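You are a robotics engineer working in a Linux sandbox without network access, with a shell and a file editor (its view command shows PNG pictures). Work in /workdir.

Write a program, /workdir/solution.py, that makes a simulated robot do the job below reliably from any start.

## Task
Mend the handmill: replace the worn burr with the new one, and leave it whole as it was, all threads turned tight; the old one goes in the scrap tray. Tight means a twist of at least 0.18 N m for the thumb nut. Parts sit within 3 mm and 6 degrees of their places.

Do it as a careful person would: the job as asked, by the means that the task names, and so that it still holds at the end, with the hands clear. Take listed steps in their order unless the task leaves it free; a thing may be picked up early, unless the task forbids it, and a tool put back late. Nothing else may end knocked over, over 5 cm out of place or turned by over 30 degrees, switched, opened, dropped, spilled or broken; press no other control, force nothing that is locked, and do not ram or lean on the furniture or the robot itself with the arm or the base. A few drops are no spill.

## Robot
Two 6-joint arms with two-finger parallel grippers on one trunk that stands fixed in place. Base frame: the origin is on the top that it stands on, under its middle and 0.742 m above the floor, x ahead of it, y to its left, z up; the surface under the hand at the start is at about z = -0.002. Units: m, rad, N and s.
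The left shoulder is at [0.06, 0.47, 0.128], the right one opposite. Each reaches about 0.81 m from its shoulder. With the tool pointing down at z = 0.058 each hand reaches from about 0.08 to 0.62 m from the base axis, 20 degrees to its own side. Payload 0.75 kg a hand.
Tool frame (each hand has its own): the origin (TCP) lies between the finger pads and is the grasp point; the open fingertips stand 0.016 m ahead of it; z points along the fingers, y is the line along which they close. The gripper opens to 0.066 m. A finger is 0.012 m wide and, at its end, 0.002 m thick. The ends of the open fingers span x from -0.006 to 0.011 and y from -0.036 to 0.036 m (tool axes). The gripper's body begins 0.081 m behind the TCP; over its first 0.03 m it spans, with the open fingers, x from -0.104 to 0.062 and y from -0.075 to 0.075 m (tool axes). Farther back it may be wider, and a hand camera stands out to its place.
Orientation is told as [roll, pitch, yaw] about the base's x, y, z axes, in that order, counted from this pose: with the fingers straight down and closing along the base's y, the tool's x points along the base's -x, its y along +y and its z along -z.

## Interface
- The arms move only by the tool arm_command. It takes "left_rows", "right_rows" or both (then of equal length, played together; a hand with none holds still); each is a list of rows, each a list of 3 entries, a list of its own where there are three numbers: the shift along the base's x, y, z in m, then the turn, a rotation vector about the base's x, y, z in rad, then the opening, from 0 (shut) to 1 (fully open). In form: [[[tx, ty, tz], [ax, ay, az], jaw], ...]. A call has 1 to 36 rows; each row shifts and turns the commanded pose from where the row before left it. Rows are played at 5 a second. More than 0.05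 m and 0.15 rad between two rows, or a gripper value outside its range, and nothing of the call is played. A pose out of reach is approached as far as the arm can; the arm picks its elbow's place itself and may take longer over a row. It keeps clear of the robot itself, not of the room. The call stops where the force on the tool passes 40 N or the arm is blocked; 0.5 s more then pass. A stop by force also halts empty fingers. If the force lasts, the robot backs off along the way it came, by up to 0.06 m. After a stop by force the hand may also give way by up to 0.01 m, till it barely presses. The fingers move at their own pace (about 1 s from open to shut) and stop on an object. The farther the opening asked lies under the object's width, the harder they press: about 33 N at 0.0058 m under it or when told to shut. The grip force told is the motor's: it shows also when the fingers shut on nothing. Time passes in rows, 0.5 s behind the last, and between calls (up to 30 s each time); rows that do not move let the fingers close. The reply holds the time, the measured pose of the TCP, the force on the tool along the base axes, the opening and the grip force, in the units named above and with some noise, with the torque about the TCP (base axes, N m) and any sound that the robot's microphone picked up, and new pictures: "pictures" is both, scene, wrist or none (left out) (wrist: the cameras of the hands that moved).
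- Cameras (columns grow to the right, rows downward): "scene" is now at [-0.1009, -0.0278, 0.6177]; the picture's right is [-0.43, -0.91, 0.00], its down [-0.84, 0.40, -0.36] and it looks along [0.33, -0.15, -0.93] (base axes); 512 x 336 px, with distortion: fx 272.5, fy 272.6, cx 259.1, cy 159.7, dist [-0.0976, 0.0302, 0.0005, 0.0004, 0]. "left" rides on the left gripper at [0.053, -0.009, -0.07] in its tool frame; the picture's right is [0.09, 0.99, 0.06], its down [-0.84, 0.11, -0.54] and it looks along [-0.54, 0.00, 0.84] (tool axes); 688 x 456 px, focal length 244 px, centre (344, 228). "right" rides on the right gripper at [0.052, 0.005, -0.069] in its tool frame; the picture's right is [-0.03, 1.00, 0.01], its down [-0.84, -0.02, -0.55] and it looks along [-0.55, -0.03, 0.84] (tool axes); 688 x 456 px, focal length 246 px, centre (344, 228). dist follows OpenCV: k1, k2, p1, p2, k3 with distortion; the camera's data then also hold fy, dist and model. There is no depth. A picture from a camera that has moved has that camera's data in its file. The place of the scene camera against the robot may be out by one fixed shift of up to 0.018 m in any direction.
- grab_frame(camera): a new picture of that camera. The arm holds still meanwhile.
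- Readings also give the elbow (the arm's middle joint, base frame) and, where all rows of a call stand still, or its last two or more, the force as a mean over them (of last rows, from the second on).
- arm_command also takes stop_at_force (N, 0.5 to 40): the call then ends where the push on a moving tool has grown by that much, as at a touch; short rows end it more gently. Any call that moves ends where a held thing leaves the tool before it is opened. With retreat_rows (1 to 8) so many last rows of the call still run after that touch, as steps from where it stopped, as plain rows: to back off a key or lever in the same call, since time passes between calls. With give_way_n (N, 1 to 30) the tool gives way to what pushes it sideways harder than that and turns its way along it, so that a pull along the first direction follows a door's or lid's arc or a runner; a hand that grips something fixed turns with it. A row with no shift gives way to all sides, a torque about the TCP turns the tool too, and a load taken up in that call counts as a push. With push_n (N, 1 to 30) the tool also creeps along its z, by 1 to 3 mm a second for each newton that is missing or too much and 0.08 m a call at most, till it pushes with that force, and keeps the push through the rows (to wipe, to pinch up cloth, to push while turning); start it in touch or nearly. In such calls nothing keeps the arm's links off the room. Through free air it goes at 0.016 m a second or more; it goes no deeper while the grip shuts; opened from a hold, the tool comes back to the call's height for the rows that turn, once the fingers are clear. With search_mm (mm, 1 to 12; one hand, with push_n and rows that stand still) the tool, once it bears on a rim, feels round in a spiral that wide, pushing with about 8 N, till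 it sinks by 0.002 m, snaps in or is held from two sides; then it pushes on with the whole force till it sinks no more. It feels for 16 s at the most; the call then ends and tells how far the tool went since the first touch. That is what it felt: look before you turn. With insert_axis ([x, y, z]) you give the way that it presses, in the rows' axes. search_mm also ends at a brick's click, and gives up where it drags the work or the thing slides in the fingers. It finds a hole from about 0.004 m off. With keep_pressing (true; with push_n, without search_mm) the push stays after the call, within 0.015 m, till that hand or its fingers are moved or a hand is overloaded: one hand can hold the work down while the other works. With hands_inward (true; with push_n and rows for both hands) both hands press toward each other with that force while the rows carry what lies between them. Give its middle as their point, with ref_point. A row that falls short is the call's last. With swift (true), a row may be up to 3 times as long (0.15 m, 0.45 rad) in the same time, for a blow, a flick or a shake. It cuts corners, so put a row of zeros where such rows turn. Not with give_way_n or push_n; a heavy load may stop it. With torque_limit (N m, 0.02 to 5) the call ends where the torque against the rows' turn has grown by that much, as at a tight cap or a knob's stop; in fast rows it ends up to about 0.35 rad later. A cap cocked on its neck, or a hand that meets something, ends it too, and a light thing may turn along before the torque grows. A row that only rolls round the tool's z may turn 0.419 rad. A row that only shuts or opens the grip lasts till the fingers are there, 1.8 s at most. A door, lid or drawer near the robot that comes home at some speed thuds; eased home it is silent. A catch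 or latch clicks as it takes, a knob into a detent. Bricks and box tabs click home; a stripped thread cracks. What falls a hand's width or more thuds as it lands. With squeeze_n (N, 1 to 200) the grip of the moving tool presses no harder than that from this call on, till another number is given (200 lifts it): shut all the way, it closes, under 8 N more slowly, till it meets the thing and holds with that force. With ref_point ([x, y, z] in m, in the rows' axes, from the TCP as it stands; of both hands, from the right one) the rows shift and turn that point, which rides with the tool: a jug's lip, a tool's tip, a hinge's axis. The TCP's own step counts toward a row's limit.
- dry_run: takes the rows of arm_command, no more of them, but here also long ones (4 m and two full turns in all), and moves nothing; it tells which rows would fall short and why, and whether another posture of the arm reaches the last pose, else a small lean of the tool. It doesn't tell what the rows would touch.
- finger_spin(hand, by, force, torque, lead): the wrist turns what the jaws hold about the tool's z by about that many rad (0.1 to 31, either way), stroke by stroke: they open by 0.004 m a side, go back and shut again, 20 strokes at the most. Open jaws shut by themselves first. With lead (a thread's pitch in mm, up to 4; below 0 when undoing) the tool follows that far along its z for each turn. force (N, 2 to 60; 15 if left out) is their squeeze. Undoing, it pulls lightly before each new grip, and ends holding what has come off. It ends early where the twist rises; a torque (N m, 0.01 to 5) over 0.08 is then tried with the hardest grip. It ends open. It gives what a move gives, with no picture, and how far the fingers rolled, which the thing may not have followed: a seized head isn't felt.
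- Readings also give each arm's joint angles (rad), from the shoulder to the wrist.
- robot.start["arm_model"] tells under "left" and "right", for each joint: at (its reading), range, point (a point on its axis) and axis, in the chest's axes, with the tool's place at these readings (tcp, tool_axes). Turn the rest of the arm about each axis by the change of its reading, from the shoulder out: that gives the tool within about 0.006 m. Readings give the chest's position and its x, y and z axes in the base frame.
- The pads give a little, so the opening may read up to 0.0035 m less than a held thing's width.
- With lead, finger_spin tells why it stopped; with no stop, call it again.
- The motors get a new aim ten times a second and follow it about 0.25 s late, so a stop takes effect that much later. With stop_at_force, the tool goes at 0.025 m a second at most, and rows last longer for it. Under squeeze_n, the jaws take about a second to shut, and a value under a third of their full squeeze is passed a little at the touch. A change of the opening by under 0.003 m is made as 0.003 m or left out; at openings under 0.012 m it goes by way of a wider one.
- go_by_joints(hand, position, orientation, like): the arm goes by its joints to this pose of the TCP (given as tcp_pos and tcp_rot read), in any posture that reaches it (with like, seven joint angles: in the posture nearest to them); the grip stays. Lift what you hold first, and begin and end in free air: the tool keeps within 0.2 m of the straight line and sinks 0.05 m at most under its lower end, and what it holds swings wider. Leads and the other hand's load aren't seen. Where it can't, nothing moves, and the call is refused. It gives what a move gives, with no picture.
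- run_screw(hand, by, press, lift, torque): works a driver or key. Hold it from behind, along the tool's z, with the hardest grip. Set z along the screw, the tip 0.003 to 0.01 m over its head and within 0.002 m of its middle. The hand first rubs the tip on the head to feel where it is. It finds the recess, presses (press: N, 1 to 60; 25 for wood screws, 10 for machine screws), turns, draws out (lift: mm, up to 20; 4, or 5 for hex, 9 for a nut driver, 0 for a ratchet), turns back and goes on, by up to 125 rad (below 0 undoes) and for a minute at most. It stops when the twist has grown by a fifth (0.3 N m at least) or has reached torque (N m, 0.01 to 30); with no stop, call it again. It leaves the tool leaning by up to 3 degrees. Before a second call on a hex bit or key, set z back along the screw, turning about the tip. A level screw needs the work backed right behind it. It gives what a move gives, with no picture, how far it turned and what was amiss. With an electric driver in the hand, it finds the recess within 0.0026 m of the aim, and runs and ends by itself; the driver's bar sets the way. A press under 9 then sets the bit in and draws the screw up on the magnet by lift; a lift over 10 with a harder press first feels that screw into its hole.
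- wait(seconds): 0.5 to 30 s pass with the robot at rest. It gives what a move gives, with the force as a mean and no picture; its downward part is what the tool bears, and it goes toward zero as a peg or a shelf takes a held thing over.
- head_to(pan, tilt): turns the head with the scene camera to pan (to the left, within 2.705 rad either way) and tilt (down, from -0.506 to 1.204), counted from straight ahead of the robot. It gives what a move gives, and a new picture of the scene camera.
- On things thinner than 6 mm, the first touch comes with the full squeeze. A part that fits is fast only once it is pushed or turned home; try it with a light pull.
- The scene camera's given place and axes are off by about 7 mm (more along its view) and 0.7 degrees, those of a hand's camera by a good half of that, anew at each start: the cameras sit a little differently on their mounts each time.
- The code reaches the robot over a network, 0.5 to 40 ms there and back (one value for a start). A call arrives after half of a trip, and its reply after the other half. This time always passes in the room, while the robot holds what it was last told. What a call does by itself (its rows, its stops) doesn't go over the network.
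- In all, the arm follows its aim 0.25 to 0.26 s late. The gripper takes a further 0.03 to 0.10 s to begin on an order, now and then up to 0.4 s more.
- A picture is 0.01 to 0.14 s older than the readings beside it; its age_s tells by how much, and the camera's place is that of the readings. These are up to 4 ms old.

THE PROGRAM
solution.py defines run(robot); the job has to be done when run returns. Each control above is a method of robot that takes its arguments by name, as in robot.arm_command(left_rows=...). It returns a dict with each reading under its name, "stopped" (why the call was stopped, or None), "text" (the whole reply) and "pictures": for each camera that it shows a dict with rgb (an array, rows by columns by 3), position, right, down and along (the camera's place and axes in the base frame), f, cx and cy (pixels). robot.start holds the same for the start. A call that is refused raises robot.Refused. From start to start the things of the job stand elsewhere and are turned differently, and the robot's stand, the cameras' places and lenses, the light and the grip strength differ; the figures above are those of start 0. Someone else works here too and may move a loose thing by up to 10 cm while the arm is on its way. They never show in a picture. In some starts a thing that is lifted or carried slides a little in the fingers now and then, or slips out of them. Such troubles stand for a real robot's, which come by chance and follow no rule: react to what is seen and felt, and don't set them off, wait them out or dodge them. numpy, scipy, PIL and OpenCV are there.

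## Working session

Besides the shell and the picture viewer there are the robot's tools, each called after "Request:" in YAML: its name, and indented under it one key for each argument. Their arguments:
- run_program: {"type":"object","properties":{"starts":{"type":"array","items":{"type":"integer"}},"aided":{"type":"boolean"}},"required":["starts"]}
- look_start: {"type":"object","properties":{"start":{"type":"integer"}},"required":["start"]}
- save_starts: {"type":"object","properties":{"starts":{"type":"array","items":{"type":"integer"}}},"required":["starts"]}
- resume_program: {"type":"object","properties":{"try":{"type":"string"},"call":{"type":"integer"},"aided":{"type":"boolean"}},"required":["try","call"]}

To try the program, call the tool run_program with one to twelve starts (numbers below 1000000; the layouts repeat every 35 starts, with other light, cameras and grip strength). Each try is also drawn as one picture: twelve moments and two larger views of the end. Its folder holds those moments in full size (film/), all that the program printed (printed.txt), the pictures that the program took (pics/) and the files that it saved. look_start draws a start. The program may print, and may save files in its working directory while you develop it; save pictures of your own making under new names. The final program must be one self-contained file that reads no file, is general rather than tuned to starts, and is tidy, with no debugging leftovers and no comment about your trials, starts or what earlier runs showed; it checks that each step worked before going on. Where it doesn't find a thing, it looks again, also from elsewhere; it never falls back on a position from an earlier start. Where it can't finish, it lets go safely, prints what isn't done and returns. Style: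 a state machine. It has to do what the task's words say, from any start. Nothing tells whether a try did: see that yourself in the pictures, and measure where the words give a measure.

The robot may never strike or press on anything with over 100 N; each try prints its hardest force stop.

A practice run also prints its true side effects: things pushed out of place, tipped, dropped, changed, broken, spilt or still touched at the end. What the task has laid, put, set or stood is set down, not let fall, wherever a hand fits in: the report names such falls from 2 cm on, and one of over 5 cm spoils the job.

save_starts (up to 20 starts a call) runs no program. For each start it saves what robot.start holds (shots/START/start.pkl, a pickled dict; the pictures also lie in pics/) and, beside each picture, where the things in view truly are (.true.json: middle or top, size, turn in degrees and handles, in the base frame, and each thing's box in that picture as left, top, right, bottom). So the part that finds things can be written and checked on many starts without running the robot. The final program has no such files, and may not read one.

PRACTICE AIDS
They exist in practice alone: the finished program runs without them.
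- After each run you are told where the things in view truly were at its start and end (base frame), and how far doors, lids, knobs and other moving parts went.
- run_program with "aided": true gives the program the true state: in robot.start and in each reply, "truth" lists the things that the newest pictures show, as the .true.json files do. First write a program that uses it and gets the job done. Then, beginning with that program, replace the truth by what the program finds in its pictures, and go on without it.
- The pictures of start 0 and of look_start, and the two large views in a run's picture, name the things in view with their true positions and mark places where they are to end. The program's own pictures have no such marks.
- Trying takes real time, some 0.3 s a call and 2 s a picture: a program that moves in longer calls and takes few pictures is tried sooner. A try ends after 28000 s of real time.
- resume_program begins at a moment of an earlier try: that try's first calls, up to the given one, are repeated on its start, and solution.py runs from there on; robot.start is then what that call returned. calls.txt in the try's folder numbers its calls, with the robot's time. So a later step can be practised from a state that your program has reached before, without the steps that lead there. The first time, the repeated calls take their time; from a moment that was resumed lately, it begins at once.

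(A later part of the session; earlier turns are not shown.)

```bash
cd /workdir && cat src/f_job.py
```

```text
# ---------------------------------------------------------------------------- the job

ASPECTS = ((0, 0.3, 0.25), (0.6, 0.25, 0.21), (-0.6, 0.25, 0.21), (0, 0.7, 0.2), (0, 0.05, 0.2))
TIGHT = 0.18
CRANK_LEAD, CRANK_DROOP = 0.03, 0.11
PITCH = 1.15 * MM / (2 * np.pi)
NUDGES = MM * np.array([(0, 0), (0, 0), (1.8, 0), (-1.8, 0), (0, 1.8), (0, -1.8),
                        (2.5, 2.5), (-2.5, -2.5), (2.5, -2.5), (-2.5, 2.5)])


class Job:
    """The state machine. Each state does one step, checks it, and returns the next state."""

    def __init__(self, robot):
        self.bench = bench = Bench(robot)
        self.pilots = {side: Pilot(bench, arm) for side, arm in bench.arms.items()}
        upper = [bench.nut, bench.crank, bench.hopper, bench.runner]
        self.moves = ([(part, ON_TABLE) for part in upper] + [(bench.worn, IN_TRAY)]
                      + [(part, ON_MILL) for part in [bench.new] + upper[::-1]])
        self.part, self.goal = bench.new, None
        self.grip = None
        self.troubles = self.approaches = self.inspections = 0
        self.mended = False

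    @property
    def pilot(self):
        return self.pilots[self.part.side]

    @property
    def arm(self):
        return self.pilot.arm

    def run(self):
        state = self.survey
        while state:
            try:
                state = state()
            except Trouble as trouble:
                print(f"Trouble: {trouble}.")
                self.troubles += 1
                if isinstance(trouble, Slipped):
                    self.bench.note_lost(self.part)
                    self.arm.load = None
                elif isinstance(trouble, Hindered) and state in (self.approach, self.take):
                    self.pilot.shunned.append(self.at_grip())
                state = self.recover if self.troubles < len(NUDGES) - 1 else self.give_up

    # States

    def survey(self):
        """Finds the mill, the tray and the new burr, and measures both arms against the mill."""
        bench = self.bench
        view = bench.spot_mill()
        spotted = bench.calibration.mill
        bench.map_table(view, spotted)
        for side in ("left", "right"):
            self.take_turn()
            pilot, seen = self.pilots[side], 0
            for aspect in ASPECTS:
                pilot.face_mill(*aspect)
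                seen += bench.first_look(pilot.arm)
            if seen < 3:
                raise Trouble(f"the {side} camera does not make out the mill")
        bench.map_table(view, spotted)
        self.take_turn()
        bench.map_table(bench.scene(), bench.calibration.mill)
        self.locate()
        bench.table.seen &= ~bench.table.near(bench.new.pose, 0.04)
        return self.choose

    def choose(self):
        """Turns to the next move."""
        if not self.moves:
            return self.inspect
        self.part, self.goal = self.moves[0]
        self.troubles = self.approaches = 0
        self.take_turn(self.part.home)
        return self.seek if self.part is self.bench.crank and self.over_spindle() else self.approach

    def seek(self):
        """Looks for a part that may have moved: first on the mill, if it was there last."""
        bench, part, views = self.bench, self.part, []
        for aspect in ASPECTS[:3] if self.over_spindle(0.2) and (self.height() > 60 or self.troubles > 1) else ():
            self.take_turn(part.home)
            self.pilot.face_mill(*aspect)
            views.append(self.look())
            if bench.find_on_spindle(part, views[-1]):
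                if part is bench.crank:
                    bench.runner.pose = turn(z=heading(part.pose))
                return self.approach
        self.locate(bench.find_lodged(part, views) if views else NO_FIT)
        if part.place == LODGED and bench.crank.place == ON_MILL:
            later = self.moves[2:] if self.goal == ON_TABLE else [(bench.crank, ON_MILL), (part, ON_MILL)]
            self.moves = [(bench.crank, ON_TABLE), (part, ON_TABLE), *later]
            return self.choose
        return self.approach

    def approach(self):
        """Brings the open fingers over the part and sees that it is still there."""
        bench, part = self.bench, self.part
        self.approaches += 1
        if self.approaches > 14:
            return self.give_up
        self.choose_grip()
        self.arm.open(part.hold.opening)
        self.pilot.travel(self.at_grip(self.hover()))
        view = self.look()
        if not (bench.measure(part, view, 0.008) or part.place == ON_TABLE and bench.measure(part, view, 0.024)):
            if not part.landmark:
                bench.note_lost(part)
            raise Trouble(f"the {part.name} is not where it was")
        if (part is bench.new or part is bench.nut and part.missed) and part.place == ON_TABLE and not part.tipped:
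            pose = bench.turned_over(part, view)
            if pose is not None:
                part.pose, part.tipped = pose, np.pi
                return self.approach
        return self.take

    def take(self):
        """Closes the fingers on the part."""
        bench, arm, part = self.bench, self.arm, self.part
        arm.settle(self.at_grip(self.hover() - 0.012), 2 * MM, 4 * MM)
        arm.glide(self.at_grip(0.008))
        if not bench.measure(part, self.look()):
            raise Trouble(f"the {part.name} is not between the fingers")
        if part is bench.nut and part.place == ON_MILL:
            return {ON_MILL: self.screw_down, SLACK: self.slacken, ON_TABLE: self.unscrew}[self.goal]
        if part.hold.tips[2] < 0 and part.place != ON_MILL:
            arm.touch_down(self.at_grip(0.009))
        else:
            arm.settle(self.at_grip())
        self.squeeze()
        self.hold()
        return self.align if part is bench.crank and bench.nut.place == ON_MILL else self.lift

    def unscrew(self):
        """Undoes the nut stroke by stroke, until it follows a light pull."""
        bench, arm, nut = self.bench, self.arm, self.part
        angle = self.stroke(undoing=True)[1]
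        for count in range(int(90 / angle)):
            self.regrip_nut(look=count % 3 == 2)
            arm.screw(bench.calibration.mill, angle, angle * PITCH)
            nut.pose = shift(z=angle * PITCH) @ nut.pose
            if arm.pull():
                bench.note(nut, ON_MILL, arm.pose() @ inverse(self.grip))
                self.hold()
                return self.lift
            arm.open(nut.hold.opening)
            arm.roll(angle)
        raise Trouble("the thumb nut does not come off")

    def lift(self):
        """Draws the part straight up, off the spindle if it is on it; with a turn if the arm's reach needs one."""
        arm, rise, lag = self.arm, 0.04, 0.03
        if self.over_spindle():
            rise = (SPINDLE_TOP + 20 - self.height()) * self.bench.unit
            lag = 0.008 + 0.15 * rise
        goals = [moved(self.bench.pose(self.part), np.array([0, 0, yaw, 0, 0, rise])) @ inverse(self.part.pose)
                 for yaw in (0, 0.2, -0.2)]
        goal = min(goals, key=lambda goal: arm.posture(goal, arm.joints()) is None)
        arm.glide(goal, learn=False)
        if arm.pose()[2, 3] < goal[2, 3] - lag:
            arm.glide(arm.pose(), learn=False)
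            raise Trouble(f"the {self.part.name} does not come up")
        arm.settle(goal, 6 * MM, 6 * MM)
        self.see_load()
        if self.part.astray or self.goal == ON_TABLE:
            return self.park
        return self.scrap if self.goal == IN_TRAY else self.mount

    def park(self):
        """Sets the part down on a bare place of the table, more upright if it had tipped over."""
        view = self.bench.scene()
        view.blockers = self.bench.solids()
        self.set_down(self.pilot.plan_parking(self.part, TableMap(view, self.bench.level)))
        return self.release

    def scrap(self):
        """Sets the worn burr down in the middle of the tray."""
        middle = shift(*self.locate_tray()[:2, 3], self.bench.level + 0.004)
        tools = [middle @ way @ inverse(self.part.pose) for way in circle(24)]
        self.set_down(self.pilot.easiest(tools) @ self.part.pose)
        return self.release

    def mount(self):
        """Threads the part on the spindle and feels it down to its seat."""
        bench, arm, part = self.bench, self.arm, self.part
        way = self.pilot.seating(part, inverse(part.pose), bench.columns())[1]
        if part is bench.nut:
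            way = turn(z=heading(self.stroke(undoing=False)[0] @ part.pose))
        if part is bench.crank:
            way = turn(z=wrap(heading(bench.runner.pose), np.pi / 2))

        def tool(height, nudge=(0, 0)):
            return shift(*nudge) @ bench.on_spindle(height) @ way @ inverse(part.pose)

        self.pilot.travel(tool(SPINDLE_TOP + 20))
        for gate in part.gates:
            for nudge in NUDGES:
                arm.settle(tool(gate + 10), 1.5 * MM, 3 * MM)
                self.see_load()
                arm.settle(tool(gate + 4, nudge), 0.8 * MM, 3 * MM)
                if part is bench.nut:
                    arm.glide(tool(gate - 7, NUDGES[self.troubles]), 0.003, learn=False)
                    return self.start_thread
                arm.glide(tool(gate - 12, nudge), 0.003, learn=False)
                if self.height() > gate - 5:
                    arm.wiggle(tool(gate - 12, nudge))
                if self.height() < gate - 4.5:
                    break
                arm.glide(shift(z=0.008) @ arm.pose(), learn=False)
            else:
                raise Trouble(f"the {part.name} does not go on")
        if self.height() > part.seat + 1.5:
            arm.wiggle(tool(part.seat - 5))
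        return self.align if part is bench.crank else self.release

    def align(self):
        """Turns the crank to point the way it did, less what the nut will drag it along. It first goes
        past that, so that the runner comes along in spite of the play between them."""
        for lead in CRANK_LEAD * np.array([-1, -1, 1, 1, 1]):
            askew = heading(inverse(self.bench.calibration.mill) @ self.bench.pose(self.part)) - lead
            if abs(askew) > 0.01:
                self.arm.screw(self.bench.calibration.mill, -askew, step=0.05)
        return self.release if self.bench.nut.place == ON_MILL else self.ease

    def ease(self):
        """Lowers the crank's heavy end until its hub wedges on the shaft, lest it topple when let go."""
        shoulder = self.bench.pose(self.part) @ shift(x=11.7 * self.bench.unit) @ turn(x=-np.pi / 2)
        self.arm.screw(shoulder, CRANK_DROOP + shoulder[2, 0], step=0.02)
        self.see_load()
        if self.height() > self.part.seat + 4:
            raise Trouble("the crank does not sit on the shaft")
        return self.release

    def start_thread(self):
        """Gives the nut its first turn, and pulls lightly to feel that the thread has taken."""
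        arm, angle = self.arm, self.stroke(undoing=False)[1]
        arm.screw(self.bench.calibration.mill, -angle, -angle * PITCH, torque_limit=0.2)
        height = self.height()
        if arm.pull():
            raise Trouble("the thumb nut has not caught its thread")
        arm.open(self.part.hold.opening)
        self.bench.note(self.part, ON_MILL, self.bench.on_spindle(height))
        arm.roll(-angle)
        return self.screw_down

    def screw_down(self):
        """Runs the nut down stroke by stroke until it bears on the crank."""
        arm, nut = self.arm, self.part
        self.grip, angle = self.stroke(undoing=False)
        for count in range(int(90 / angle)):
            self.regrip_nut(look=count % 3 == 0)
            start = arm.joints()[5]
            bears = arm.screw(self.bench.calibration.mill, -angle, -angle * PITCH, torque_limit=0.1)
            turned = start - arm.joints()[5]
            nut.pose = shift(z=-turned * PITCH) @ nut.pose
            arm.open(nut.hold.opening)
            arm.roll(-turned)
            if bears and self.height() < nut.seat + 3:
                return self.tighten
        raise Trouble("the thumb nut does not come to bear")

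    def tighten(self):
        """Turns the nut on in small steps until its twist is well over what is asked."""
        def twist():
            self.arm.screw(self.bench.calibration.mill, -0.025)
            return self.arm.twist()

        friction = np.median([twist() for _ in range(7)])
        self.regrip_nut(look=True)
        twists, most = [0, 0], 0
        while most < 1.75 * TIGHT and len(twists) < 38:
            twists.append(twist() - friction)
            most = max(most, np.mean(twists[-3:]))
        if most < 1.35 * TIGHT:
            raise Trouble("the thumb nut is not tight yet")
        print(f"The thumb nut took a twist of {most:.2f} N m.")
        return self.release

    def slacken(self):
        """Backs the nut off by a quarter turn, which frees the crank."""
        self.regrip_nut(look=False)
        self.arm.screw(self.bench.calibration.mill, np.pi / 2, np.pi / 2 * PITCH)
        self.goal = ON_MILL
        return self.release

    def release(self):
        """Lets go of the part and lifts the fingers over it."""
        arm, part = self.arm, self.part
        arm.glide(arm.pose(), learn=False)
        self.bench.note(part, LOST if part.astray else self.goal, self.bench.pose(part))
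        if part.astray:
            self.back_off()
            return self.seek
        arm.open(part.hold.opening)
        arm.glide(shift(z=self.hover()) @ arm.pose())
        return self.check

    def check(self):
        """Sees that the part stays where it belongs."""
        bench, part = self.bench, self.part
        if not bench.measure(part, self.look(), 0.008):
            bench.note_lost(part)
            raise Trouble(f"the {part.name} did not stay where it was put")
        if part.place == ON_MILL and not self.seated(part):
            raise Trouble(f"the {part.name} is not on its seat")
        if part.place == IN_TRAY and apart(self.locate_tray(), part.pose) > 0.028:
            raise Trouble(f"the {part.name} is not in the scrap tray")
        self.moves.pop(0)
        return self.choose

    def inspect(self):
        """Looks the whole mill over. If the crank has turned along with the nut, it is set right again."""
        nut, crank = self.bench.nut, self.bench.crank
        self.part = crank
        self.seek()
        self.inspections += 1
        self.mended = crank.place == ON_MILL and self.seated(crank)
        if self.mended and abs(heading(crank.pose)) < 0.05 or self.inspections == 3:
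            return self.finish
        self.moves = [(nut, SLACK), (crank, ON_MILL), (nut, ON_MILL)]
        return self.choose

    def recover(self):
        """Gets the hand clear and takes the move up again."""
        if self.goal is None:
            return self.survey
        if self.arm.load:
            return self.lift
        self.back_off()
        if not self.moves:
            return self.inspect
        return self.seek if self.part.place == LOST else self.approach

    def give_up(self):
        """Sets down what the hand holds, and lets go."""
        self.goal = ON_TABLE
        with suppress(Trouble):
            if self.arm.load:
                self.lift()
                self.park()
                self.release()
        with suppress(Trouble):
            if self.arm.load:
                self.arm.touch_down(self.arm.pose(), 0.3)
        if self.arm.load:
            self.bench.note(self.part, ON_MILL if self.over_spindle() else ON_TABLE, self.bench.pose(self.part))
        with suppress(Trouble):
            self.back_off()
        return self.finish

    def finish(self):
        """Draws both hands back and tells how things stand."""
        for pilot in self.pilots.values():
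            with suppress(Trouble):
                pilot.rest()
        for part, goal in self.moves:
            print(f"Not done: putting the {part.name} {goal}; it is {part.place}.")
        if not self.moves:
            print("The handmill is mended." if self.mended else "Not done: making the crank point the way it did.")

    # Steps that the states share

    def take_turn(self, side=None):
        """Gives the part to the hand on that side, and draws back any other."""
        self.part.side = side or self.part.side
        for pilot in self.pilots.values():
            if pilot.arm.side != side:
                pilot.rest()

    def choose_grip(self):
        """The usual grip if that will do; else any, of either hand, that can set the part down anew."""
        part = self.part
        if part is self.bench.nut and part.place == ON_MILL:
            self.grip = self.stroke(undoing=self.goal != ON_MILL)[0]
            return
        others = [replace(part.holds[0], tilts=span(0.75, 0.15))] if part.place == ON_MILL else part.holds[1:]
        choices = ([(part.home, part.holds[:1])] * (not part.tipped)
                   + [(side, others) for side in sorted(self.pilots, key=lambda side: side != part.home)])
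        best = Plan(np.inf, None, None, None)
        for side, holds in choices:
            if best.strain > 100:
                plans = [self.pilots[side].plan_grip(part, hold) for hold in holds]
                best = min(best, *plans, key=lambda plan: plan.strain)
        if best.grip is None:
            if part.place != ON_MILL:
                self.bench.note_lost(part)
            raise Trouble(f"there is no way to grip the {part.name}")
        self.grip, part.hold = best.grip, best.hold
        self.take_turn(best.side)

    def back_off(self):
        self.arm.open(self.part.hold.opening)
        with suppress(Trouble):
            self.arm.glide(self.arm.pose() @ shift(z=-0.03), learn=False)

    def look(self):
        """A view from the hand, set right by the mill unless the refitted hopper covers that."""
        bench = self.bench
        view = bench.hand_view(self.arm)
        if self.over_spindle() and (bench.hopper.landmark or bench.hopper.place != ON_MILL):
            bench.sight_mill(self.arm, view, bench.calibration.mill)
        return view

    def guesses(self):
        """Places to look for the part: where it was, what has changed or resembles it, and round the mill."""
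        bench, part = self.bench, self.part
        if self.goal:
            yield from [bench.middle(part)[:2]] * (not self.over_spindle(0.07))
            self.take_turn()
            view = bench.scene()
            view.blockers = bench.solids(part)
            yield from islice(TableMap(view, bench.level + 0.01).changes(bench.table), 3)
        for head in HEAD_POSES[:1] if self.goal else HEAD_POSES:
            self.take_turn()
            for fit in bench.candidates(part, bench.scene(head), (0.2, 0), (0.24, 0.42))[:2]:
                yield fit.pose[:2, 3]
        for way in circle(5):
            yield apply(bench.calibration.mill @ way, [0, 0.12, 0])[:2]
        yield from np.array([(0.1, 0.27), (0.28, 0.3), (0.1, -0.27), (0.33, -0.3)])

    def locate(self, best=NO_FIT):
        """Looks for the part on the table, with the hand that is nearer to each place, until it is sure."""
        bench, part, guesses = self.bench, self.part, self.guesses()
        while best.quality < SURE + 0.1 and (guess := next(guesses, None)) is not None:
            self.take_turn(min(self.pilots, key=lambda side: norm(self.pilots[side].chain.points[0, :2] - guess)
                               - 0.1 * (side == part.home)))
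            with suppress(Trouble):
                self.pilot.face_table(*guess)
                best = ranked([best, bench.find_on_table(part, bench.hand_view(self.arm), guess)])[0]
        if best.quality < SURE - 0.05:
            raise Trouble(f"the {part.name} is not to be seen")
        bench.note_found(part, best.pose)

    def locate_tray(self):
        """Looks at the tray from the hand: where it was last, else where the scene camera finds it."""
        bench = self.bench
        for head in (None, *HEAD_POSES):
            if bench.find_tray(bench.scene(head)) if head else bench.tray is not None:
                self.pilot.face_table(*bench.tray[:2, 3])
                if bench.find_tray(bench.hand_view(self.arm)):
                    return bench.tray
        raise Trouble("the scrap tray is not to be seen")

    def hover(self):
        """The rise from the grip that takes the fingertips well over the part."""
        pose = self.bench.pose(self.part)
        tips = apply(pose @ self.grip, FINGERTIPS)
        return 0.02 + max(top - tips[2] for x, y, radius, top in self.bench.footprint(self.part, pose)
                          if norm(tips[:2] - [x, y]) < radius + 0.025)

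    def at_grip(self, rise=0.0):
        """The tool's pose so far over its grip: straight over it, or drawn back if the part is astray."""
        pose = self.bench.pose(self.part)
        tool = pose @ self.grip
        if self.part.astray:
            return tool @ shift(z=-rise)
        return frame((upright(pose) @ self.grip)[:3, :3], tool[:3, 3] + [0, 0, rise])

    def height(self):
        """The height of the part's foot, in the mill's mm."""
        return (self.bench.pose(self.part)[2, 3] - self.bench.level) / self.bench.unit

    def over_spindle(self, within=0.025):
        return apart(self.bench.pose(self.part), self.bench.calibration.mill) < within

    def seated(self, part):
        bench = self.bench
        askew = wrap(heading(part.pose), 2 * np.pi / part.ways) if part in (bench.new, bench.crank) else 0
        clamped = part is bench.crank and bench.nut.place == ON_MILL
        off, droop = (3.6 * MM, 0.17) if part is bench.crank else (2.8 * MM, 0.07)
        return abs(askew) < 0.085 and (clamped or norm(part.pose[:3, 3]) < off and lean(part.pose) < droop)

    def squeeze(self):
        self.arm.shut()
        slack = self.part.hold.width * self.bench.unit - self.arm.gap()
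        if not -1.5 * MM < slack < 4.5 * MM or self.arm.gap() < 0.3 * MM:
            raise Trouble(f"the fingers missed the {self.part.name}")

    def hold(self):
        """Notes the part as held, in the middle between the pads."""
        part = self.part
        self.bench.note(part, IN_HAND, self.bench.pose(part))
        part.pose = shift(y=-(part.pose @ self.grip)[1, 3]) @ part.pose
        part.landmark, self.arm.load = False, part

    def see_load(self):
        """Measures how the part sits in the fingers. If it has slid far, its hold is no longer the usual one."""
        part, view = self.part, self.look()
        any(self.bench.measure(part, view, reach) for reach in (0.005, 0.015, 0.045))
        slide = offset(part.pose @ self.grip @ shift(*FINGERTIPS), shift(*FINGERTIPS))
        if abs(slide[1]) > 0.4 or norm(slide[3:]) > 9 * MM:
            part.hold, self.grip = replace(part.hold), inverse(part.pose)
            raise Trouble(f"the {part.name} has slid in the fingers")

    def set_down(self, pose):
        """Lowers the part at a pose until what is under it, or under the fingertips, holds the hand back."""
        def over(rise):
            tool = pose @ inverse(self.part.pose)
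            return shift(z=rise + max(self.bench.level - apply(tool, FINGERTIPS)[2], 0)) @ tool

        self.pilot.travel(over(0.03))
        self.see_load()
        self.arm.touch_down(over(0.01))

    def stroke(self, undoing):
        """The grip on the nut from which the wrist has the longest free turn, and that turn."""
        bench, pilot = self.bench, self.pilot
        seat, columns = bench.on_spindle(bench.nut.seat), bench.columns(bench.nut, bench.crank)
        angles = pilot.chain.bearing(seat[:3, 3]) - heading(seat) + span(2.8, 0.1)
        grips = [pilot.grip(bench.nut.hold, turn(z=angle)) for angle in angles]
        barred = [-1, *np.flatnonzero([pilot.strain(seat @ grip, columns) == np.inf for grip in grips]), len(grips)]
        first, last = max(zip(np.add(barred, 1), np.subtract(barred[1:], 1)), key=lambda run: run[1] - run[0])
        if last - first < 10:
            raise Trouble("there is no room to turn the thumb nut")
        return grips[first if undoing else last], angles[last] - angles[first]

    def regrip_nut(self, look):
        nut = self.part
        if look:
            self.bench.measure(nut, self.look())
        nut.pose = shift(z=np.clip(nut.pose[2, 3], 0, (SPINDLE_TOP - nut.seat) * self.bench.unit))
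        self.arm.settle(self.at_grip())
        self.squeeze()


def run(robot):
    Job(robot).run()
```

```bash
cd /workdir && cat src/e_bench.py
```

```text
# ---------------------------------------------------------------------------- the bench

Column = namedtuple("Column", "x y radius top")
POLE = Column(0, 0, 0.026, 0.7)
SHOULDERS = np.array([[0.06, 0.47], [0.06, -0.47]])
HEAD_POSES = ((0.0, 1.12), (-0.6, 1.15), (0.6, 1.15))
SURE = 0.5


class Bench:
    """What is known of the things on the table, and the looks that keep it up to date."""

    def __init__(self, robot):
        self.link, self.calibration = Link(robot), Calibration()
        self.arms = {side: Arm(self.link, side, self.calibration) for side in ("left", "right")}
        self.parts = make_parts()
        self.nut, self.crank, self.hopper, self.runner, self.worn, self.new = self.parts
        self.table = self.tray = None
        self.bystanders = []
        self.scene_error = frame()

    @property
    def unit(self):
        return self.calibration.unit

    @property
    def level(self):
        return self.calibration.mill[2, 3]

    def on_spindle(self, height):
        return self.calibration.mill @ shift(z=height * self.unit)

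    def holder(self, part):
        if part.place == ON_MILL:
            return self.on_spindle(part.seat)
        return self.arms[part.side].pose() if part.place == IN_HAND else frame()

    def pose(self, part):
        return self.holder(part) @ part.pose

    def middle(self, part, pose=None):
        x, _, top = part.bulk[-1]
        return apply(self.pose(part) if pose is None else pose, np.array([x, 0, top]) * self.unit / 2)

    def sunk(self, part, pose):
        """Whether a pose lies too far under the part's seat to be true."""
        return pose[2, 3] < self.on_spindle(part.seat)[2, 3] - 0.007

    def note(self, part, place, pose):
        part.place = place
        part.pose = inverse(self.holder(part)) @ pose

    def note_lost(self, part):
        part.missed += (self.middle(part),)
        self.note(part, LOST, self.pose(part))

    def note_found(self, part, pose):
        lodged = self.middle(part, pose)[2] > self.level + 0.06
        part.tipped = lean(pose) if lodged else min(part.rests, key=lambda rest: abs(rest - lean(pose)))
        self.note(part, LODGED if lodged else ON_TABLE, self.as_before(part, pose))

    def as_before(self, part, pose):
        """Of the poses in which an upright hopper or runner looks the same, the nearest to its last heading."""
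        if part.tipped or part not in (self.hopper, self.runner):
            return pose
        back = heading(self.pose(part)) - heading(pose)
        return pose @ turn(z=back - wrap(back, np.pi / 2) * (part is self.runner))

    def body(self, part):
        return Body(part.pieces, self.unit)

    def mill_body(self, parts=()):
        return Body(MILL_BASE + [(piece, at + [0, 0, part.seat]) for part in parts for piece, at in part.pieces],
                    self.unit)

    def others(self, *parts):
        return [part for part in self.parts if part.place != LOST and part not in parts]

    def solids(self, *without, mill=True):
        """All that may block a camera's sight, as (body, pose) pairs."""
        return ([(self.body(part), self.pose(part)) for part in self.others(*without)]
                + [(fingers(arm.gap()), arm.pose()) for arm in self.arms.values()]
                + [(self.mill_body(), self.calibration.mill)] * mill)

    def resting(self, part, axes):
        """The pose in which a part, turned like that, lies on a floor with its middle over the origin."""
        points = apply(axes, self.body(part).edges(np.zeros(3))[0])
        low, high = points.min(0), points.max(0)
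        return shift(*-(low + high)[:2] / 2, -low[2]) @ axes if lean(axes) > 0.01 else frame()

    def footprint(self, part, pose):
        """A part as upright columns."""
        slope = np.sin(lean(pose))
        return [Column(*middle[:2], radius, middle[2] + slope * radius)
                for x, radius, top in np.array(part.bulk) * self.unit
                for middle in apply(pose, [(x, 0, top), (x, 0, top / 2), (x, 0, 0)][:3 if lean(pose) > 0.2 else 1])]

    def columns(self, *without):
        """All that a hand has to keep clear of, but for the robot's pole."""
        def column(pose, x, y, radius, top):
            x, y, top = apply(pose, np.array([x, y, top]) * self.unit)
            return Column(x, y, radius * self.unit, top)

        mill = self.calibration.mill
        found = [Column(0, 0, 0.058, 0.07),
                 column(mill, 0, 0, 4, SPINDLE_TOP), column(mill, 0, 0, 58, 65), column(mill, 0, 0, 72, 9)]
        for x, y in SHOULDERS:
            found += [Column(x, y, 0.07, 0.2), Column(x, y, 0.12, 0.08)]
        for x, y in product((1, -1), repeat=2):
            found += [column(mill, 40 * x, 40 * y, 25, 64), column(mill, 55 * x, 48 * y, 26, 9)]
        for part in self.others(*without):
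            if part is self.hopper and self.nut.place == LODGED:
                found += [column(self.pose(part), x, y, 1.5, top) for x, y, top in ring(44, HOPPER_TOP)[:, :3]]
            elif part.place != IN_HAND:
                found += self.footprint(part, self.pose(part))
        if self.tray is not None:
            found += [Column(*apply(self.tray, [0.029 * i, 0.024 * j, 0])[:2], 0.002, self.level + 0.022)
                      for i, j in product(range(-2, 3), repeat=2) if 2 in (abs(i), abs(j))]
        return np.array(found + self.bystanders)

    # The scene camera

    def scene(self, head=HEAD_POSES[0]):
        picture = self.link.call("head_to", pan=head[0], tilt=head[1])["pictures"]["scene"]
        return View(picture, self.scene_error @ camera_pose(picture))

    def spot_mill(self):
        """Finds the mill roughly, and returns the view that shows it."""
        for head in HEAD_POSES:
            view = self.scene(head)
            fit = view.search(self.mill_body(self.others()), np.array([0.22, 0, 0]), (0.2, 0.36), 1)[0]
            if fit.quality > 0.38:
                self.calibration.start_at(upright(fit.pose))
                return view
        raise Trouble("the mill is not to be seen")

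    def map_table(self, view, spotted):
        """Sets the scene camera right by the mill, and notes the tray and what else stands there."""
        body, mill = self.mill_body(self.others()), self.calibration.mill
        rough = shift(*spotted[:3, 3]) @ turn(z=heading(mill))
        sight, aside = (rough - view.pose)[:3, 3], span(0.006, 0.002)
        poses = np.concatenate([variations(shift(*sight * share) @ rough, view.pose, 0, 0, 0, aside, aside, 0)
                                for share in span(0.12, 0.01)])
        seen = view.fit(body, rough, rough, [0.015] * 3 + [0.03] * 3, poses).pose
        error = shift(*(mill - seen)[:3, 3])
        self.scene_error, view.pose, view.blockers = error @ self.scene_error, error @ view.pose, self.solids()
        self.table = table = TableMap(view, self.level + 0.01)
        strange = table.seen & ~table.bare & ~table.near(mill, 0.115)
        if self.find_tray(view):
            strange &= ~table.near(self.tray, 0.09)
        depths = table.depth(table.without_specks(strange, 41 * self.unit))
        self.bystanders = []
        for (x, y, _), depth in zip(table.points[::4, ::4].reshape(-1, 3), depths[::4, ::4].flat):
            if depth:
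                flat = x < 0.06 or norm(SHOULDERS - [x, y], axis=1).min() < 0.19
                top = 0.012 if flat else min(0.15 + 1.4 * depth, 0.29)
                self.bystanders.append(Column(x, y, 0.004, self.level + top))

    def find_tray(self, view):
        view.blockers = self.solids()
        pose = TableMap(view, self.level + 0.018).tray()
        if pose is not None:
            self.tray = pose
        return pose is not None

    def candidates(self, part, view, middle, half, rests=(0,)):
        """Fits of a part that may lie anywhere in a field on the table, the likeliest first."""
        view.blockers = self.solids(part)
        middle = np.array([*middle, self.level])
        fits = [fit._replace(quality=fit.quality - self.doubt(part, view, fit.pose)) for rest in rests
                for fit in view.search(self.body(part), middle, half, part.ways, self.resting(part, turn(x=rest)))
                if fit is not NO_FIT]
        return ranked(fit for fit in fits if fit.quality > 0.2)

    def doubt(self, part, view, pose):
        """How much speaks against a fit: things there that it cannot stand over, the colour of the other burr,
        a look that was in vain, or edges that match by chance, as those of the mill do and any on the flat."""
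        middle, flat = self.middle(part, pose), abs(pose[2, 2])
        mill = Column(*self.calibration.mill[:2, 3], 0.065, 0)
        others = [other for other in self.others(part) if part is not self.hopper or other.place == ON_MILL]
        taken = ([POLE, mill, *(column._replace(radius=0.012) for column in self.bystanders if column.top > 0.1)]
                 + [column._replace(radius=column.radius + 0.004)
                    for other in others for column in self.footprint(other, self.pose(other))])
        red, green, _ = np.median(view.colours(apply(pose, ring(19, 12)[:, :3] * self.unit)), axis=0)
        return (sum(norm(middle[:2] - [x, y]) < radius for x, y, radius, _ in taken)
                + (part.pieces is BURR and (red > 1.35 * green) != (part is self.worn))
                + 0.1 * sum(norm(middle - place) < 0.025 for place in part.missed[1:])
                + 0.1 * flat + 0.15 * (1 - flat) * (norm(middle[:2] - mill[:2]) < 0.1))

    def turned_over(self, part, view):
        """The pose of a nut or new burr that was thought upright but lies on its head, else None."""
        pose, nudges = self.pose(part), span(0.0075, 0.00125)
        other = pose @ shift(z=part.bulk[0][2] * self.unit) @ turn(x=np.pi)
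        if part is self.new:
            return None if self.toothed(view, pose) else other
        fits = [view.fit(self.body(part), near, near, [0.02] * 3 + [0.005] * 3,
                         variations(near, near, 0, 0, 0, nudges, nudges, nudges)) for near in (pose, other)]
        return fits[1].pose if fits[1].quality > fits[0].quality - 0.16 else None

    def toothed(self, view, pose):
        """Whether ridges run outward on the upper face of a burr."""
        rows = np.vstack([ring(radius, 12.4) for radius in (16, 18, 20, 22)]) * self.unit
        pixels, ahead = (view.project(apply(pose, rows[:, :3] + step * rows[:, 3:])) for step in (0, 1))
        trust = view.match(pixels, (ahead - pixels) / norm(ahead - pixels, axis=1)[:, None], 3)[1]
        return np.mean(trust > 0.4) > 0.15

    # The cameras on the hands

    def hand_view(self, arm):
        picture = self.link.picture(arm.side)
        if arm.camera is None:
            arm.place_camera(picture)
        if arm.camera is None:
            raise Trouble(f"the {arm.side} camera does not show its fingers")
        return View(picture, arm.pose() @ arm.camera)

    def sight_mill(self, arm, view, near):
        """Corrects the arm's readings, if the view shows the mill near that pose."""
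        landmarks = [part for part in self.parts if part.landmark]
        view.blockers = self.solids(*landmarks, mill=False)
        poses = variations(near, view.pose, 0, 0, 0, *[span(0.005, 0.00125)] * 3)
        fit = view.fit(self.mill_body(landmarks), near, shift(*arm.pose()[:3, 3]), [0.015] * 3 + [0.003] * 3, poses)
        if fit.quality > SURE:
            self.calibration.add(arm, inverse(fit.pose) @ view.pose, fit.weight)
            view.pose = arm.pose() @ arm.camera
        return fit.quality > SURE

    def first_look(self, arm):
        """Seeks the whole mill widely: first its hopper, then the rest about that."""
        view = self.hand_view(arm)
        view.blockers = self.solids(*self.parts, mill=False)
        near, aside = self.pose(self.hopper), span(0.045, 0.002)
        hopper = view.fit(self.body(self.hopper), near, near, [0.04] * 3 + [0.03] * 3,
                          variations(near, view.pose, 0, 0, 0, aside, aside, span(0.045, 0.005)), tries=5)
        if hopper.pose is None:
            return False
        rim, tilts = upright(hopper.pose @ shift(z=HOPPER_TOP * self.unit)), span(0.12, 0.015)
        fits = []
        for quarter in range(4):
            near = rim @ turn(z=quarter * np.pi / 2) @ shift(z=-(self.hopper.seat + HOPPER_TOP) * self.unit)
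            fits.append(view.fit(self.mill_body(self.others()), near, rim, [0.1] * 3 + [0.01] * 3,
                                 variations(near, rim, tilts, tilts, span(0.18, 0.03), 0, 0, 0)))
        seen = ranked(fits)[0].pose
        if not self.calibration.sightings:
            quarters = round(heading(inverse(self.calibration.mill) @ seen) / (np.pi / 2))
            self.calibration.start_at(self.calibration.mill @ turn(z=quarters * np.pi / 2))
        return abs(heading(inverse(self.calibration.mill) @ seen)) < 0.5 and self.sight_mill(arm, view, seen)

    def find_on_spindle(self, part, view):
        """Seeks a part on or just over its seat, turned any way. True if it is there."""
        view.blockers = self.solids(part)
        body, seat = self.body(part), self.on_spindle(part.seat)
        poses = ranked(view.best(body, seat @ turn(z=yaw) @ turn(y=droop), 0, 0, span(0.2, 0.02), 0, 0, span(0.013, MM))
                       for yaw in span(np.pi / part.ways + 0.2, 0.4) for droop in (0, 0.05, 0.1))
        fit = ranked(view.refine(body, pose, pose, seat, [0.03, 0.03, 0.1, 0.0003, 0.0003, 0.003])
                     for pose, _, _ in poses[:4])[0]
        there = fit.quality > SURE and not self.sunk(part, fit.pose)
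        if there:
            part.tipped = 0
            self.note(part, ON_MILL, self.as_before(part, fit.pose))
        return there

    def find_lodged(self, part, views):
        """The best fit in several views of a part that has fallen on the mill and slants toward the spindle
        or away."""
        body, nudges, places, fits = self.body(part), span(0.005, 0.0025), [], [NO_FIT]
        for view in views:
            view.blockers = self.solids(part)
        for (radius, height, most), way in product(part.nooks, circle(24)):
            middle = self.on_spindle(height) @ way @ shift(x=radius * self.unit)
            for slant in span(most, 0.3):
                near = middle @ turn(y=slant) @ shift(*-self.middle(part, frame()))
                poses = variations(near, middle, 0, 0, 0, nudges, nudges, nudges)
                scores = sum(view.scores(body, near, poses) for view in views)
                places.append(Fit(poses[scores.argmax()], scores.max(), None))
        for pose, _, _ in ranked(places)[:12]:
            each = ranked(view.refine(body, pose, pose, pose, [0.06] * 3 + [0.002] * 3, (3, 2, 2, 1.5))
                          for view in views)
            fits.append(each[0]._replace(quality=np.mean([fit.quality for fit in each]) + 0.15))
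        return ranked(fits)[0]

    def find_on_table(self, part, view, middle):
        """The best fit of a part that rests in any way near a place on the table."""
< truncated lines 284-335 >
...lls[:, :3])[:, None]
    x, y, radius, top = np.array(columns).T
    aside, above = np.hypot(middles[..., 0] - x, middles[..., 1] - y) - radius, middles[..., 2] - top
    distance = np.where(np.minimum(aside, above) > 0, np.hypot(aside, above), np.maximum(aside, above))
    return distance.min(1) - balls[:, 3]


def vantage(target, tilt, distance):
    """The tool pose from which the camera, facing along the target's x, sees it below the fingers."""
    seen_at = np.array([0.052, 0, -0.07]) + distance * np.array([-0.4, 0, 0.92])
    return target @ turn(y=-tilt) @ frame(DOWN) @ shift(*-seen_at)


class Pilot:
    """Chooses poses that suit an arm, and takes it there clear of everything."""

    def __init__(self, bench, arm):
        self.bench, self.arm, self.chain = bench, arm, arm.chain
        self.shunned = []

    def strain(self, tool, columns, lift=0.04, gap=Arm.FULL_GAP):
        """How awkward a tool pose is from which the arm must also rise; infinite if impossible."""
        balls = hand_balls(gap)
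        tips = balls[:, 2] > 0
        heights = apply(tool, balls[:, :3])[:, 2] - balls[:, 3] - self.bench.level
        room = np.min([clearances(tool, balls, columns), clearances(tool, balls, [POLE]) - 0.018,
                       np.where(balls[:, 2] > -0.05, np.inf, heights)], axis=0)
        q = self.arm.posture(tool) if np.all(room > -0.006 * tips) else None
        risen = self.arm.posture(shift(z=lift) @ tool, q) if self.chain.allows(q, 0.03) else None
        if risen is None:
            return np.inf
        slack = min(self.chain.slack(q), self.chain.slack(risen))
        folded = 0.16 - norm((apply(tool, [0, 0, -0.2]) - self.chain.points[0])[:2])
        failed = [12 * np.exp(-norm(offset(tool, other) / np.repeat([0.4, 0.06], 3)) ** 2) for other in self.shunned]
        return norm([q[3] / 0.7, q[5] / 2.5, *np.maximum(0.03 - room, 0) / 0.012, max(folded, 0) / 0.025,
                     max(0.2 - slack, 0) / 0.05, min(room.min(), 0) / MM, *failed]) ** 2

    def easiest(self, *choices):
        """The easiest tool pose of several lists, of which the earlier are preferred."""
        columns = self.bench.columns()
        strain, tool = min(((self.strain(tool, columns, 0.02) + 3 * rank, tool)
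                            for rank, tools in enumerate(choices) for tool in tools), key=lambda pair: pair[0])
        if strain == np.inf:
            raise Trouble(f"the {self.arm.side} hand has no room there")
        return tool

    def face(self, choices):
        """Goes to the easiest of some poses to look from, and opens empty fingers out of the camera's way."""
        self.travel(self.easiest(*choices))
        if not self.arm.load and self.arm.jaw < 1:
            self.arm.open()

    def face_mill(self, swing, tilt, distance):
        """Goes to look at the mill, from about that far round as seen from the shoulder."""
        middle = shift(*self.bench.on_spindle(140)[:3, 3])
        bearing = self.chain.bearing(middle[:3, 3])
        self.face([vantage(middle @ turn(z=bearing + swing + side * aside), tilt + more, distance)
                   for side in (1, -1) for more in (0, aside / 2)] for aside in (0, 0.3, 0.6, 0.9))

    def face_table(self, x, y):
        """Goes to look down at a place on the table, past what the hand holds."""
        target = shift(x, y, self.bench.level + 0.01)
        beyond, distances = (0.07, (0.32, 0.25)) if self.arm.load else (0.0, (0.2, 0.25, 0.32))
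        self.face([vantage(target @ way @ shift(x=beyond), 0.1, distance) for way in circle(12)]
                  for distance in distances)

    def grip(self, hold, side, tilt=None):
        """The tool's pose, in a part's frame, to grip it from one side."""
        line, tips = (shift(*np.array(place) * self.bench.unit) for place in ((hold.x, 0, 0), hold.tips))
        tilt = hold.tilts[0] if tilt is None else tilt
        return line @ side @ tips @ turn(y=-tilt) @ frame(DOWN) @ shift(*[0, 0, hold.beyond * MM] - FINGERTIPS)

    def seating(self, part, grip, columns):
        """The strain of putting the part on the mill with a grip, and the best way round for it."""
        seat, lift = self.bench.on_spindle(part.seat), (SPINDLE_TOP + 25 - part.seat) * self.bench.unit
        ways = circle(part.ways)
        strains = [self.strain(seat @ way @ grip, columns, lift, part.holds[0].opening)
                   + 5 * (index > 0 and part is not self.bench.new) for index, way in enumerate(ways)]
        return min(strains), ways[np.argmin(strains)]

    def righting(self, part, grip):
        """How a grip lets a stray part be laid down: on its next rest toward upright, or so nearly
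        that it settles there. Failing that as it lay, but handy for a better grip, which is told too."""
        side = turn(z=np.arctan2(-grip[0, 1], grip[1, 1]))
        forward, _, up = (inverse(side) @ grip)[:3, 2]
        tilt, way, goal = np.arctan2(forward, -up), np.sign(forward), np.pi / 2 * (abs(part.tipped) > 2)
        if not part.tipped and abs(tilt) < 1.2:
            return Righting(50 * (abs(tilt) - 0.6) ** 2 * (self.arm.side != part.home), frame(), [])
        for short in 0, 0.1, 0.2, 0.3:
            rest = self.bench.resting(part, turn(y=way * (goal + short)) @ inverse(side))
            body = hand_balls()[hand_balls()[:, 2] < -0.05]
            if abs(tilt) < goal + short + 0.95 and np.all(apply(rest @ grip, body[:, :3])[:, 2] > body[:, 3] + 0.006):
                return Righting(30 * short, rest, [self.grip(part.holds[1], side, way * (goal - 0.7))] if goal else [])
        lying = abs(part.tipped) or part.rests[1]
        return Righting(100, self.bench.resting(part, turn(y=way * lying) @ inverse(side)),
                        [self.grip(part.holds[1], side, way * (lying - 0.7))])

    def plan_grip(self, part, hold):
        """The grip of a kind that is easiest, both where the part is and where it goes next."""
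        columns, pose, gap = self.bench.columns(part), self.bench.pose(part), hold.opening
        pose, usual = pose if part.tipped else upright(pose), hold is part.holds[0]
        lift = (SPINDLE_TOP + 25 - part.seat) * self.bench.unit if part.place == ON_MILL else 0.04
        floor = apply(pose, self.bench.body(part).edges(np.zeros(3))[0])[:, 2].min()
        least, best = np.inf, None
        for side, tilt in product(hold.sides, hold.tilts):
            tool = pose @ self.grip(hold, side, tilt)
            askew = abs(tool[2, 1]) * gap / 2
            tips = apply(tool, FINGERTIPS)[2] - askew - 0.005 * abs(tool[2, 0])
            sunk = 0 if usual or part.place == ON_MILL else max(floor + MM - tips, 0)
            tool = shift(z=sunk) @ tool
            grip = inverse(pose) @ tool
            strain = norm([askew / 0.0025, sunk / 0.003, (part.place == LODGED) * norm(tool[:2, 2]) / 0.07]) ** 2
            strain += self.strain(tool, columns, lift, gap) if strain < min(least, 25) else np.inf
            if strain < least and usual:
                strain += 2 * self.seating(part, grip, columns)[0]
            elif strain < least:
                strain += self.righting(part, grip).strain + self.strain(tool @ shift(z=-0.05), columns, 0.08, gap) / 2
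            if strain < least:
                least, best = strain, grip
        return Plan(least, self.arm.side, hold, best)

    def plan_parking(self, part, table):
        """A pose on the bare table for the part in the hand that leaves room for the larger ones to come."""
        bench, grip = self.bench, inverse(part.pose)
        points, depths = table.points[::2, ::2], table.depth(table.bare)[::2, ::2]
        depths = np.minimum(depths, points[..., 0] + 0.025)
        for later in bench.hopper, bench.runner, bench.crank:
            if later.place == ON_MILL and later.home == part.side and bench.worn.place == ON_MILL:
                pose = self.best_place(later, frame(), self.grip(later.hold, frame()), [], points, depths)
                for x, y, radius, _ in bench.footprint(later, pose):
                    depths = np.minimum(depths, norm(points[..., :2] - [x, y], axis=2) - radius)
        _, rest, next_grips = self.righting(part, grip)
        if part is bench.crank and part.astray and part.side == part.home and lean(rest) < 0.5:
            usual = [self.grip(part.holds[0], side) for side in circle(2)]
            next_grips = [grip for grip in usual if self.seating(part, grip, bench.columns())[0] < np.inf]
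        return self.best_place(part, rest, grip, next_grips, points, depths)

    def remoteness(self, part, places):
        """How ill each place suits a part: far from the hands that need it, or in the way of the burrs."""
        bench, mill = self.bench, self.bench.calibration.mill
        shoulders = [bench.arms[side].chain.points[0, :2] for side in {self.arm.side, part.home}]
        reach = 0.42 if self.arm.side == part.home else 0.58
        costs = ((norm(places - (mill[:2, 3] + np.mean(shoulders, axis=0)) / 2, axis=2) / 0.2) ** 2
                 + sum((np.maximum(norm(places - shoulder, axis=2) - reach, 0) / 0.025) ** 2 for shoulder in shoulders)
                 + (np.maximum(0.12 - places[..., 0], 0) / 0.06) ** 2)
        if self.arm.side == part.home == bench.new.home:
            for pose in mill, bench.pose(bench.new), frame(), mill if bench.tray is None else bench.tray:
                costs += (np.maximum(0.19 - norm(places - pose[:2, 3], axis=2), 0) / 0.025) ** 2
        return np.where(abs(places[..., 1]) > 0.37, np.inf, costs)

    def stretch(self, point, columns):
        """The strain of reaching out to a point on the table."""
        place = shift(*point + [0, 0, 0.02]) @ turn(z=self.chain.bearing(point))
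        return min(self.strain(place @ turn(y=-tilt) @ frame(DOWN), columns, 0.1) for tilt in (0.35, 0.7))

    def best_place(self, part, rest, grip, next_grips, points, depths):
        """The pose for a part that best suits its grip and one of the next, on a grid of points each
        so far from all else."""
        def misfit(margin):
            return np.where(margin < 0.01, np.inf, np.maximum((0.032 - margin) / 0.008, (margin - 0.032) / 0.04) ** 2)

        bench, places = self.bench, points[..., :2]
        columns, costs, owner = bench.columns(), self.remoteness(part, places), Pilot(bench, bench.arms[part.home])
        hopes = costs + misfit(np.minimum(depths - bench.footprint(part, frame())[0].radius, 0.032))
        best, least = None, 80
        for index in zip(*np.unravel_index(np.argsort(hopes, axis=None), hopes.shape)):
            if hopes[index] > least - 0.5:
                break
            if owner.arm is not self.arm:
                costs[index] += owner.stretch(points[index], columns)
            for way in circle(18):
                pose = shift(*points[index]) @ way @ rest
                margin = min(depths[abs(places[:, 0, 0] - x).argmin(), abs(places[0, :, 1] - y).argmin()] - radius
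                             for x, y, radius, _ in bench.footprint(part, pose))
                cost = costs[index] + misfit(margin)
                if cost < least:
                    cost += self.strain(pose @ grip, columns, 0.1, part.hold.opening)
                if cost < least and next_grips:
                    cost += min(30, *(self.strain(pose @ one, columns, 0.1, part.hold.opening) for one in next_grips))
                if cost < least:
                    best, least = pose, cost
        if best is None:
            raise Trouble(f"there is no room to set the {part.name} down")
        return best

    def sweep(self, start, end, balls):
        """An eased path between two postures that swings out round the robot's pole."""
        whole = np.array([self.chain.forward(q)[1] @ (end - start) for q in np.linspace(start, end, 5)])
        count = int(max(norm(whole[:, 3:], axis=1).max() / 0.02, norm(whole[:, :3], axis=1).max() / 0.075)) + 3
        path = start + np.sin(np.linspace(0, np.pi / 2, count))[:, None] ** 2 * (end - start)

        def room(q):
            return clearances(self.chain.forward(q)[0], balls, [POLE]).min()

        least = min(0.045, room(start), room(end)) - MM
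        for q in path:
            while room(q) < least:
                q[0] -= 0.005
        return path

    def balls(self):
        part = self.arm.load
        if part is None:
            return hand_balls(self.arm.gap())
        points = apply(part.pose, self.bench.body(part).edges(np.array([0.1, 0, -1]))[0][::7])
        return np.vstack([hand_balls(self.arm.gap()), np.c_[points, np.zeros(len(points))]])

    def raised(self, tool, q, height):
        """A pose and posture brought up toward a height: straight, or about the shoulder of a stretched arm."""
        choices = [shift(z=height - tool[2, 3]) @ tool]
        shoulder = shift(*self.chain.points[1]) @ turn(z=self.chain.bearing(tool[:3, 3]))
        if apart(tool, shoulder) > 0.48:
            choices.append(shoulder @ turn(y=-0.03) @ inverse(shoulder) @ tool)
        for pose in choices if height > tool[2, 3] else ():
            posture = self.arm.posture(pose, q)
            if posture is not None:
                return pose, posture
        return tool, q

    def travel(self, goal):
        """Goes up as far as needed, across, and down to the goal."""
        arm, columns, balls = self.arm, self.bench.columns(), self.balls()
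        start = arm.pose()
        ends, postures = [start, goal], [arm.joints(), arm.posture(goal)]
        if postures[1] is None:
            raise Hindered(f"the {arm.side} arm cannot reach there")
        best, most = None, 0.002
        for height in np.arange(min(start[2, 3], goal[2, 3]), 0.4, 0.015):
            ends, postures = zip(*[self.raised(end, q, height) for end, q in zip(ends, postures)])
            path = self.sweep(*postures, balls)
            errors = np.linspace(*[arm.calibration.error(arm.stance(q)) for q in postures], len(path))
            room = min(clearances(moved(self.chain.forward(q)[0], error), balls, columns).min()
                       for q, error in zip(path, errors))
            if room > most + MM:
                best, most = (*ends, path), room
            if room > 0.025:
                break
        if best is None:
            raise Hindered(f"the {arm.side} arm finds no clear way")
        first, last, path = best
        if first is not start:
            arm.glide(first, 0.015)
        arm.drive(path)
        if last is not goal:
            cramped = norm(goal[:2, 3] - self.chain.points[0, :2]) < 0.18
            arm.glide(goal, 0.005 if cramped else 0.015)

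    def rest(self):
        """Draws the hand up beside its shoulder, out of the other's way and the camera's."""
        x, y, _ = self.chain.points[0]
        goal = shift(x, y, 0.35) @ turn(z=-0.5 * np.sign(y)) @ shift(x=0.19) @ frame(DOWN)
        if norm(offset(goal, self.arm.pose())[3:]) > 0.04:
            self.travel(goal)
```

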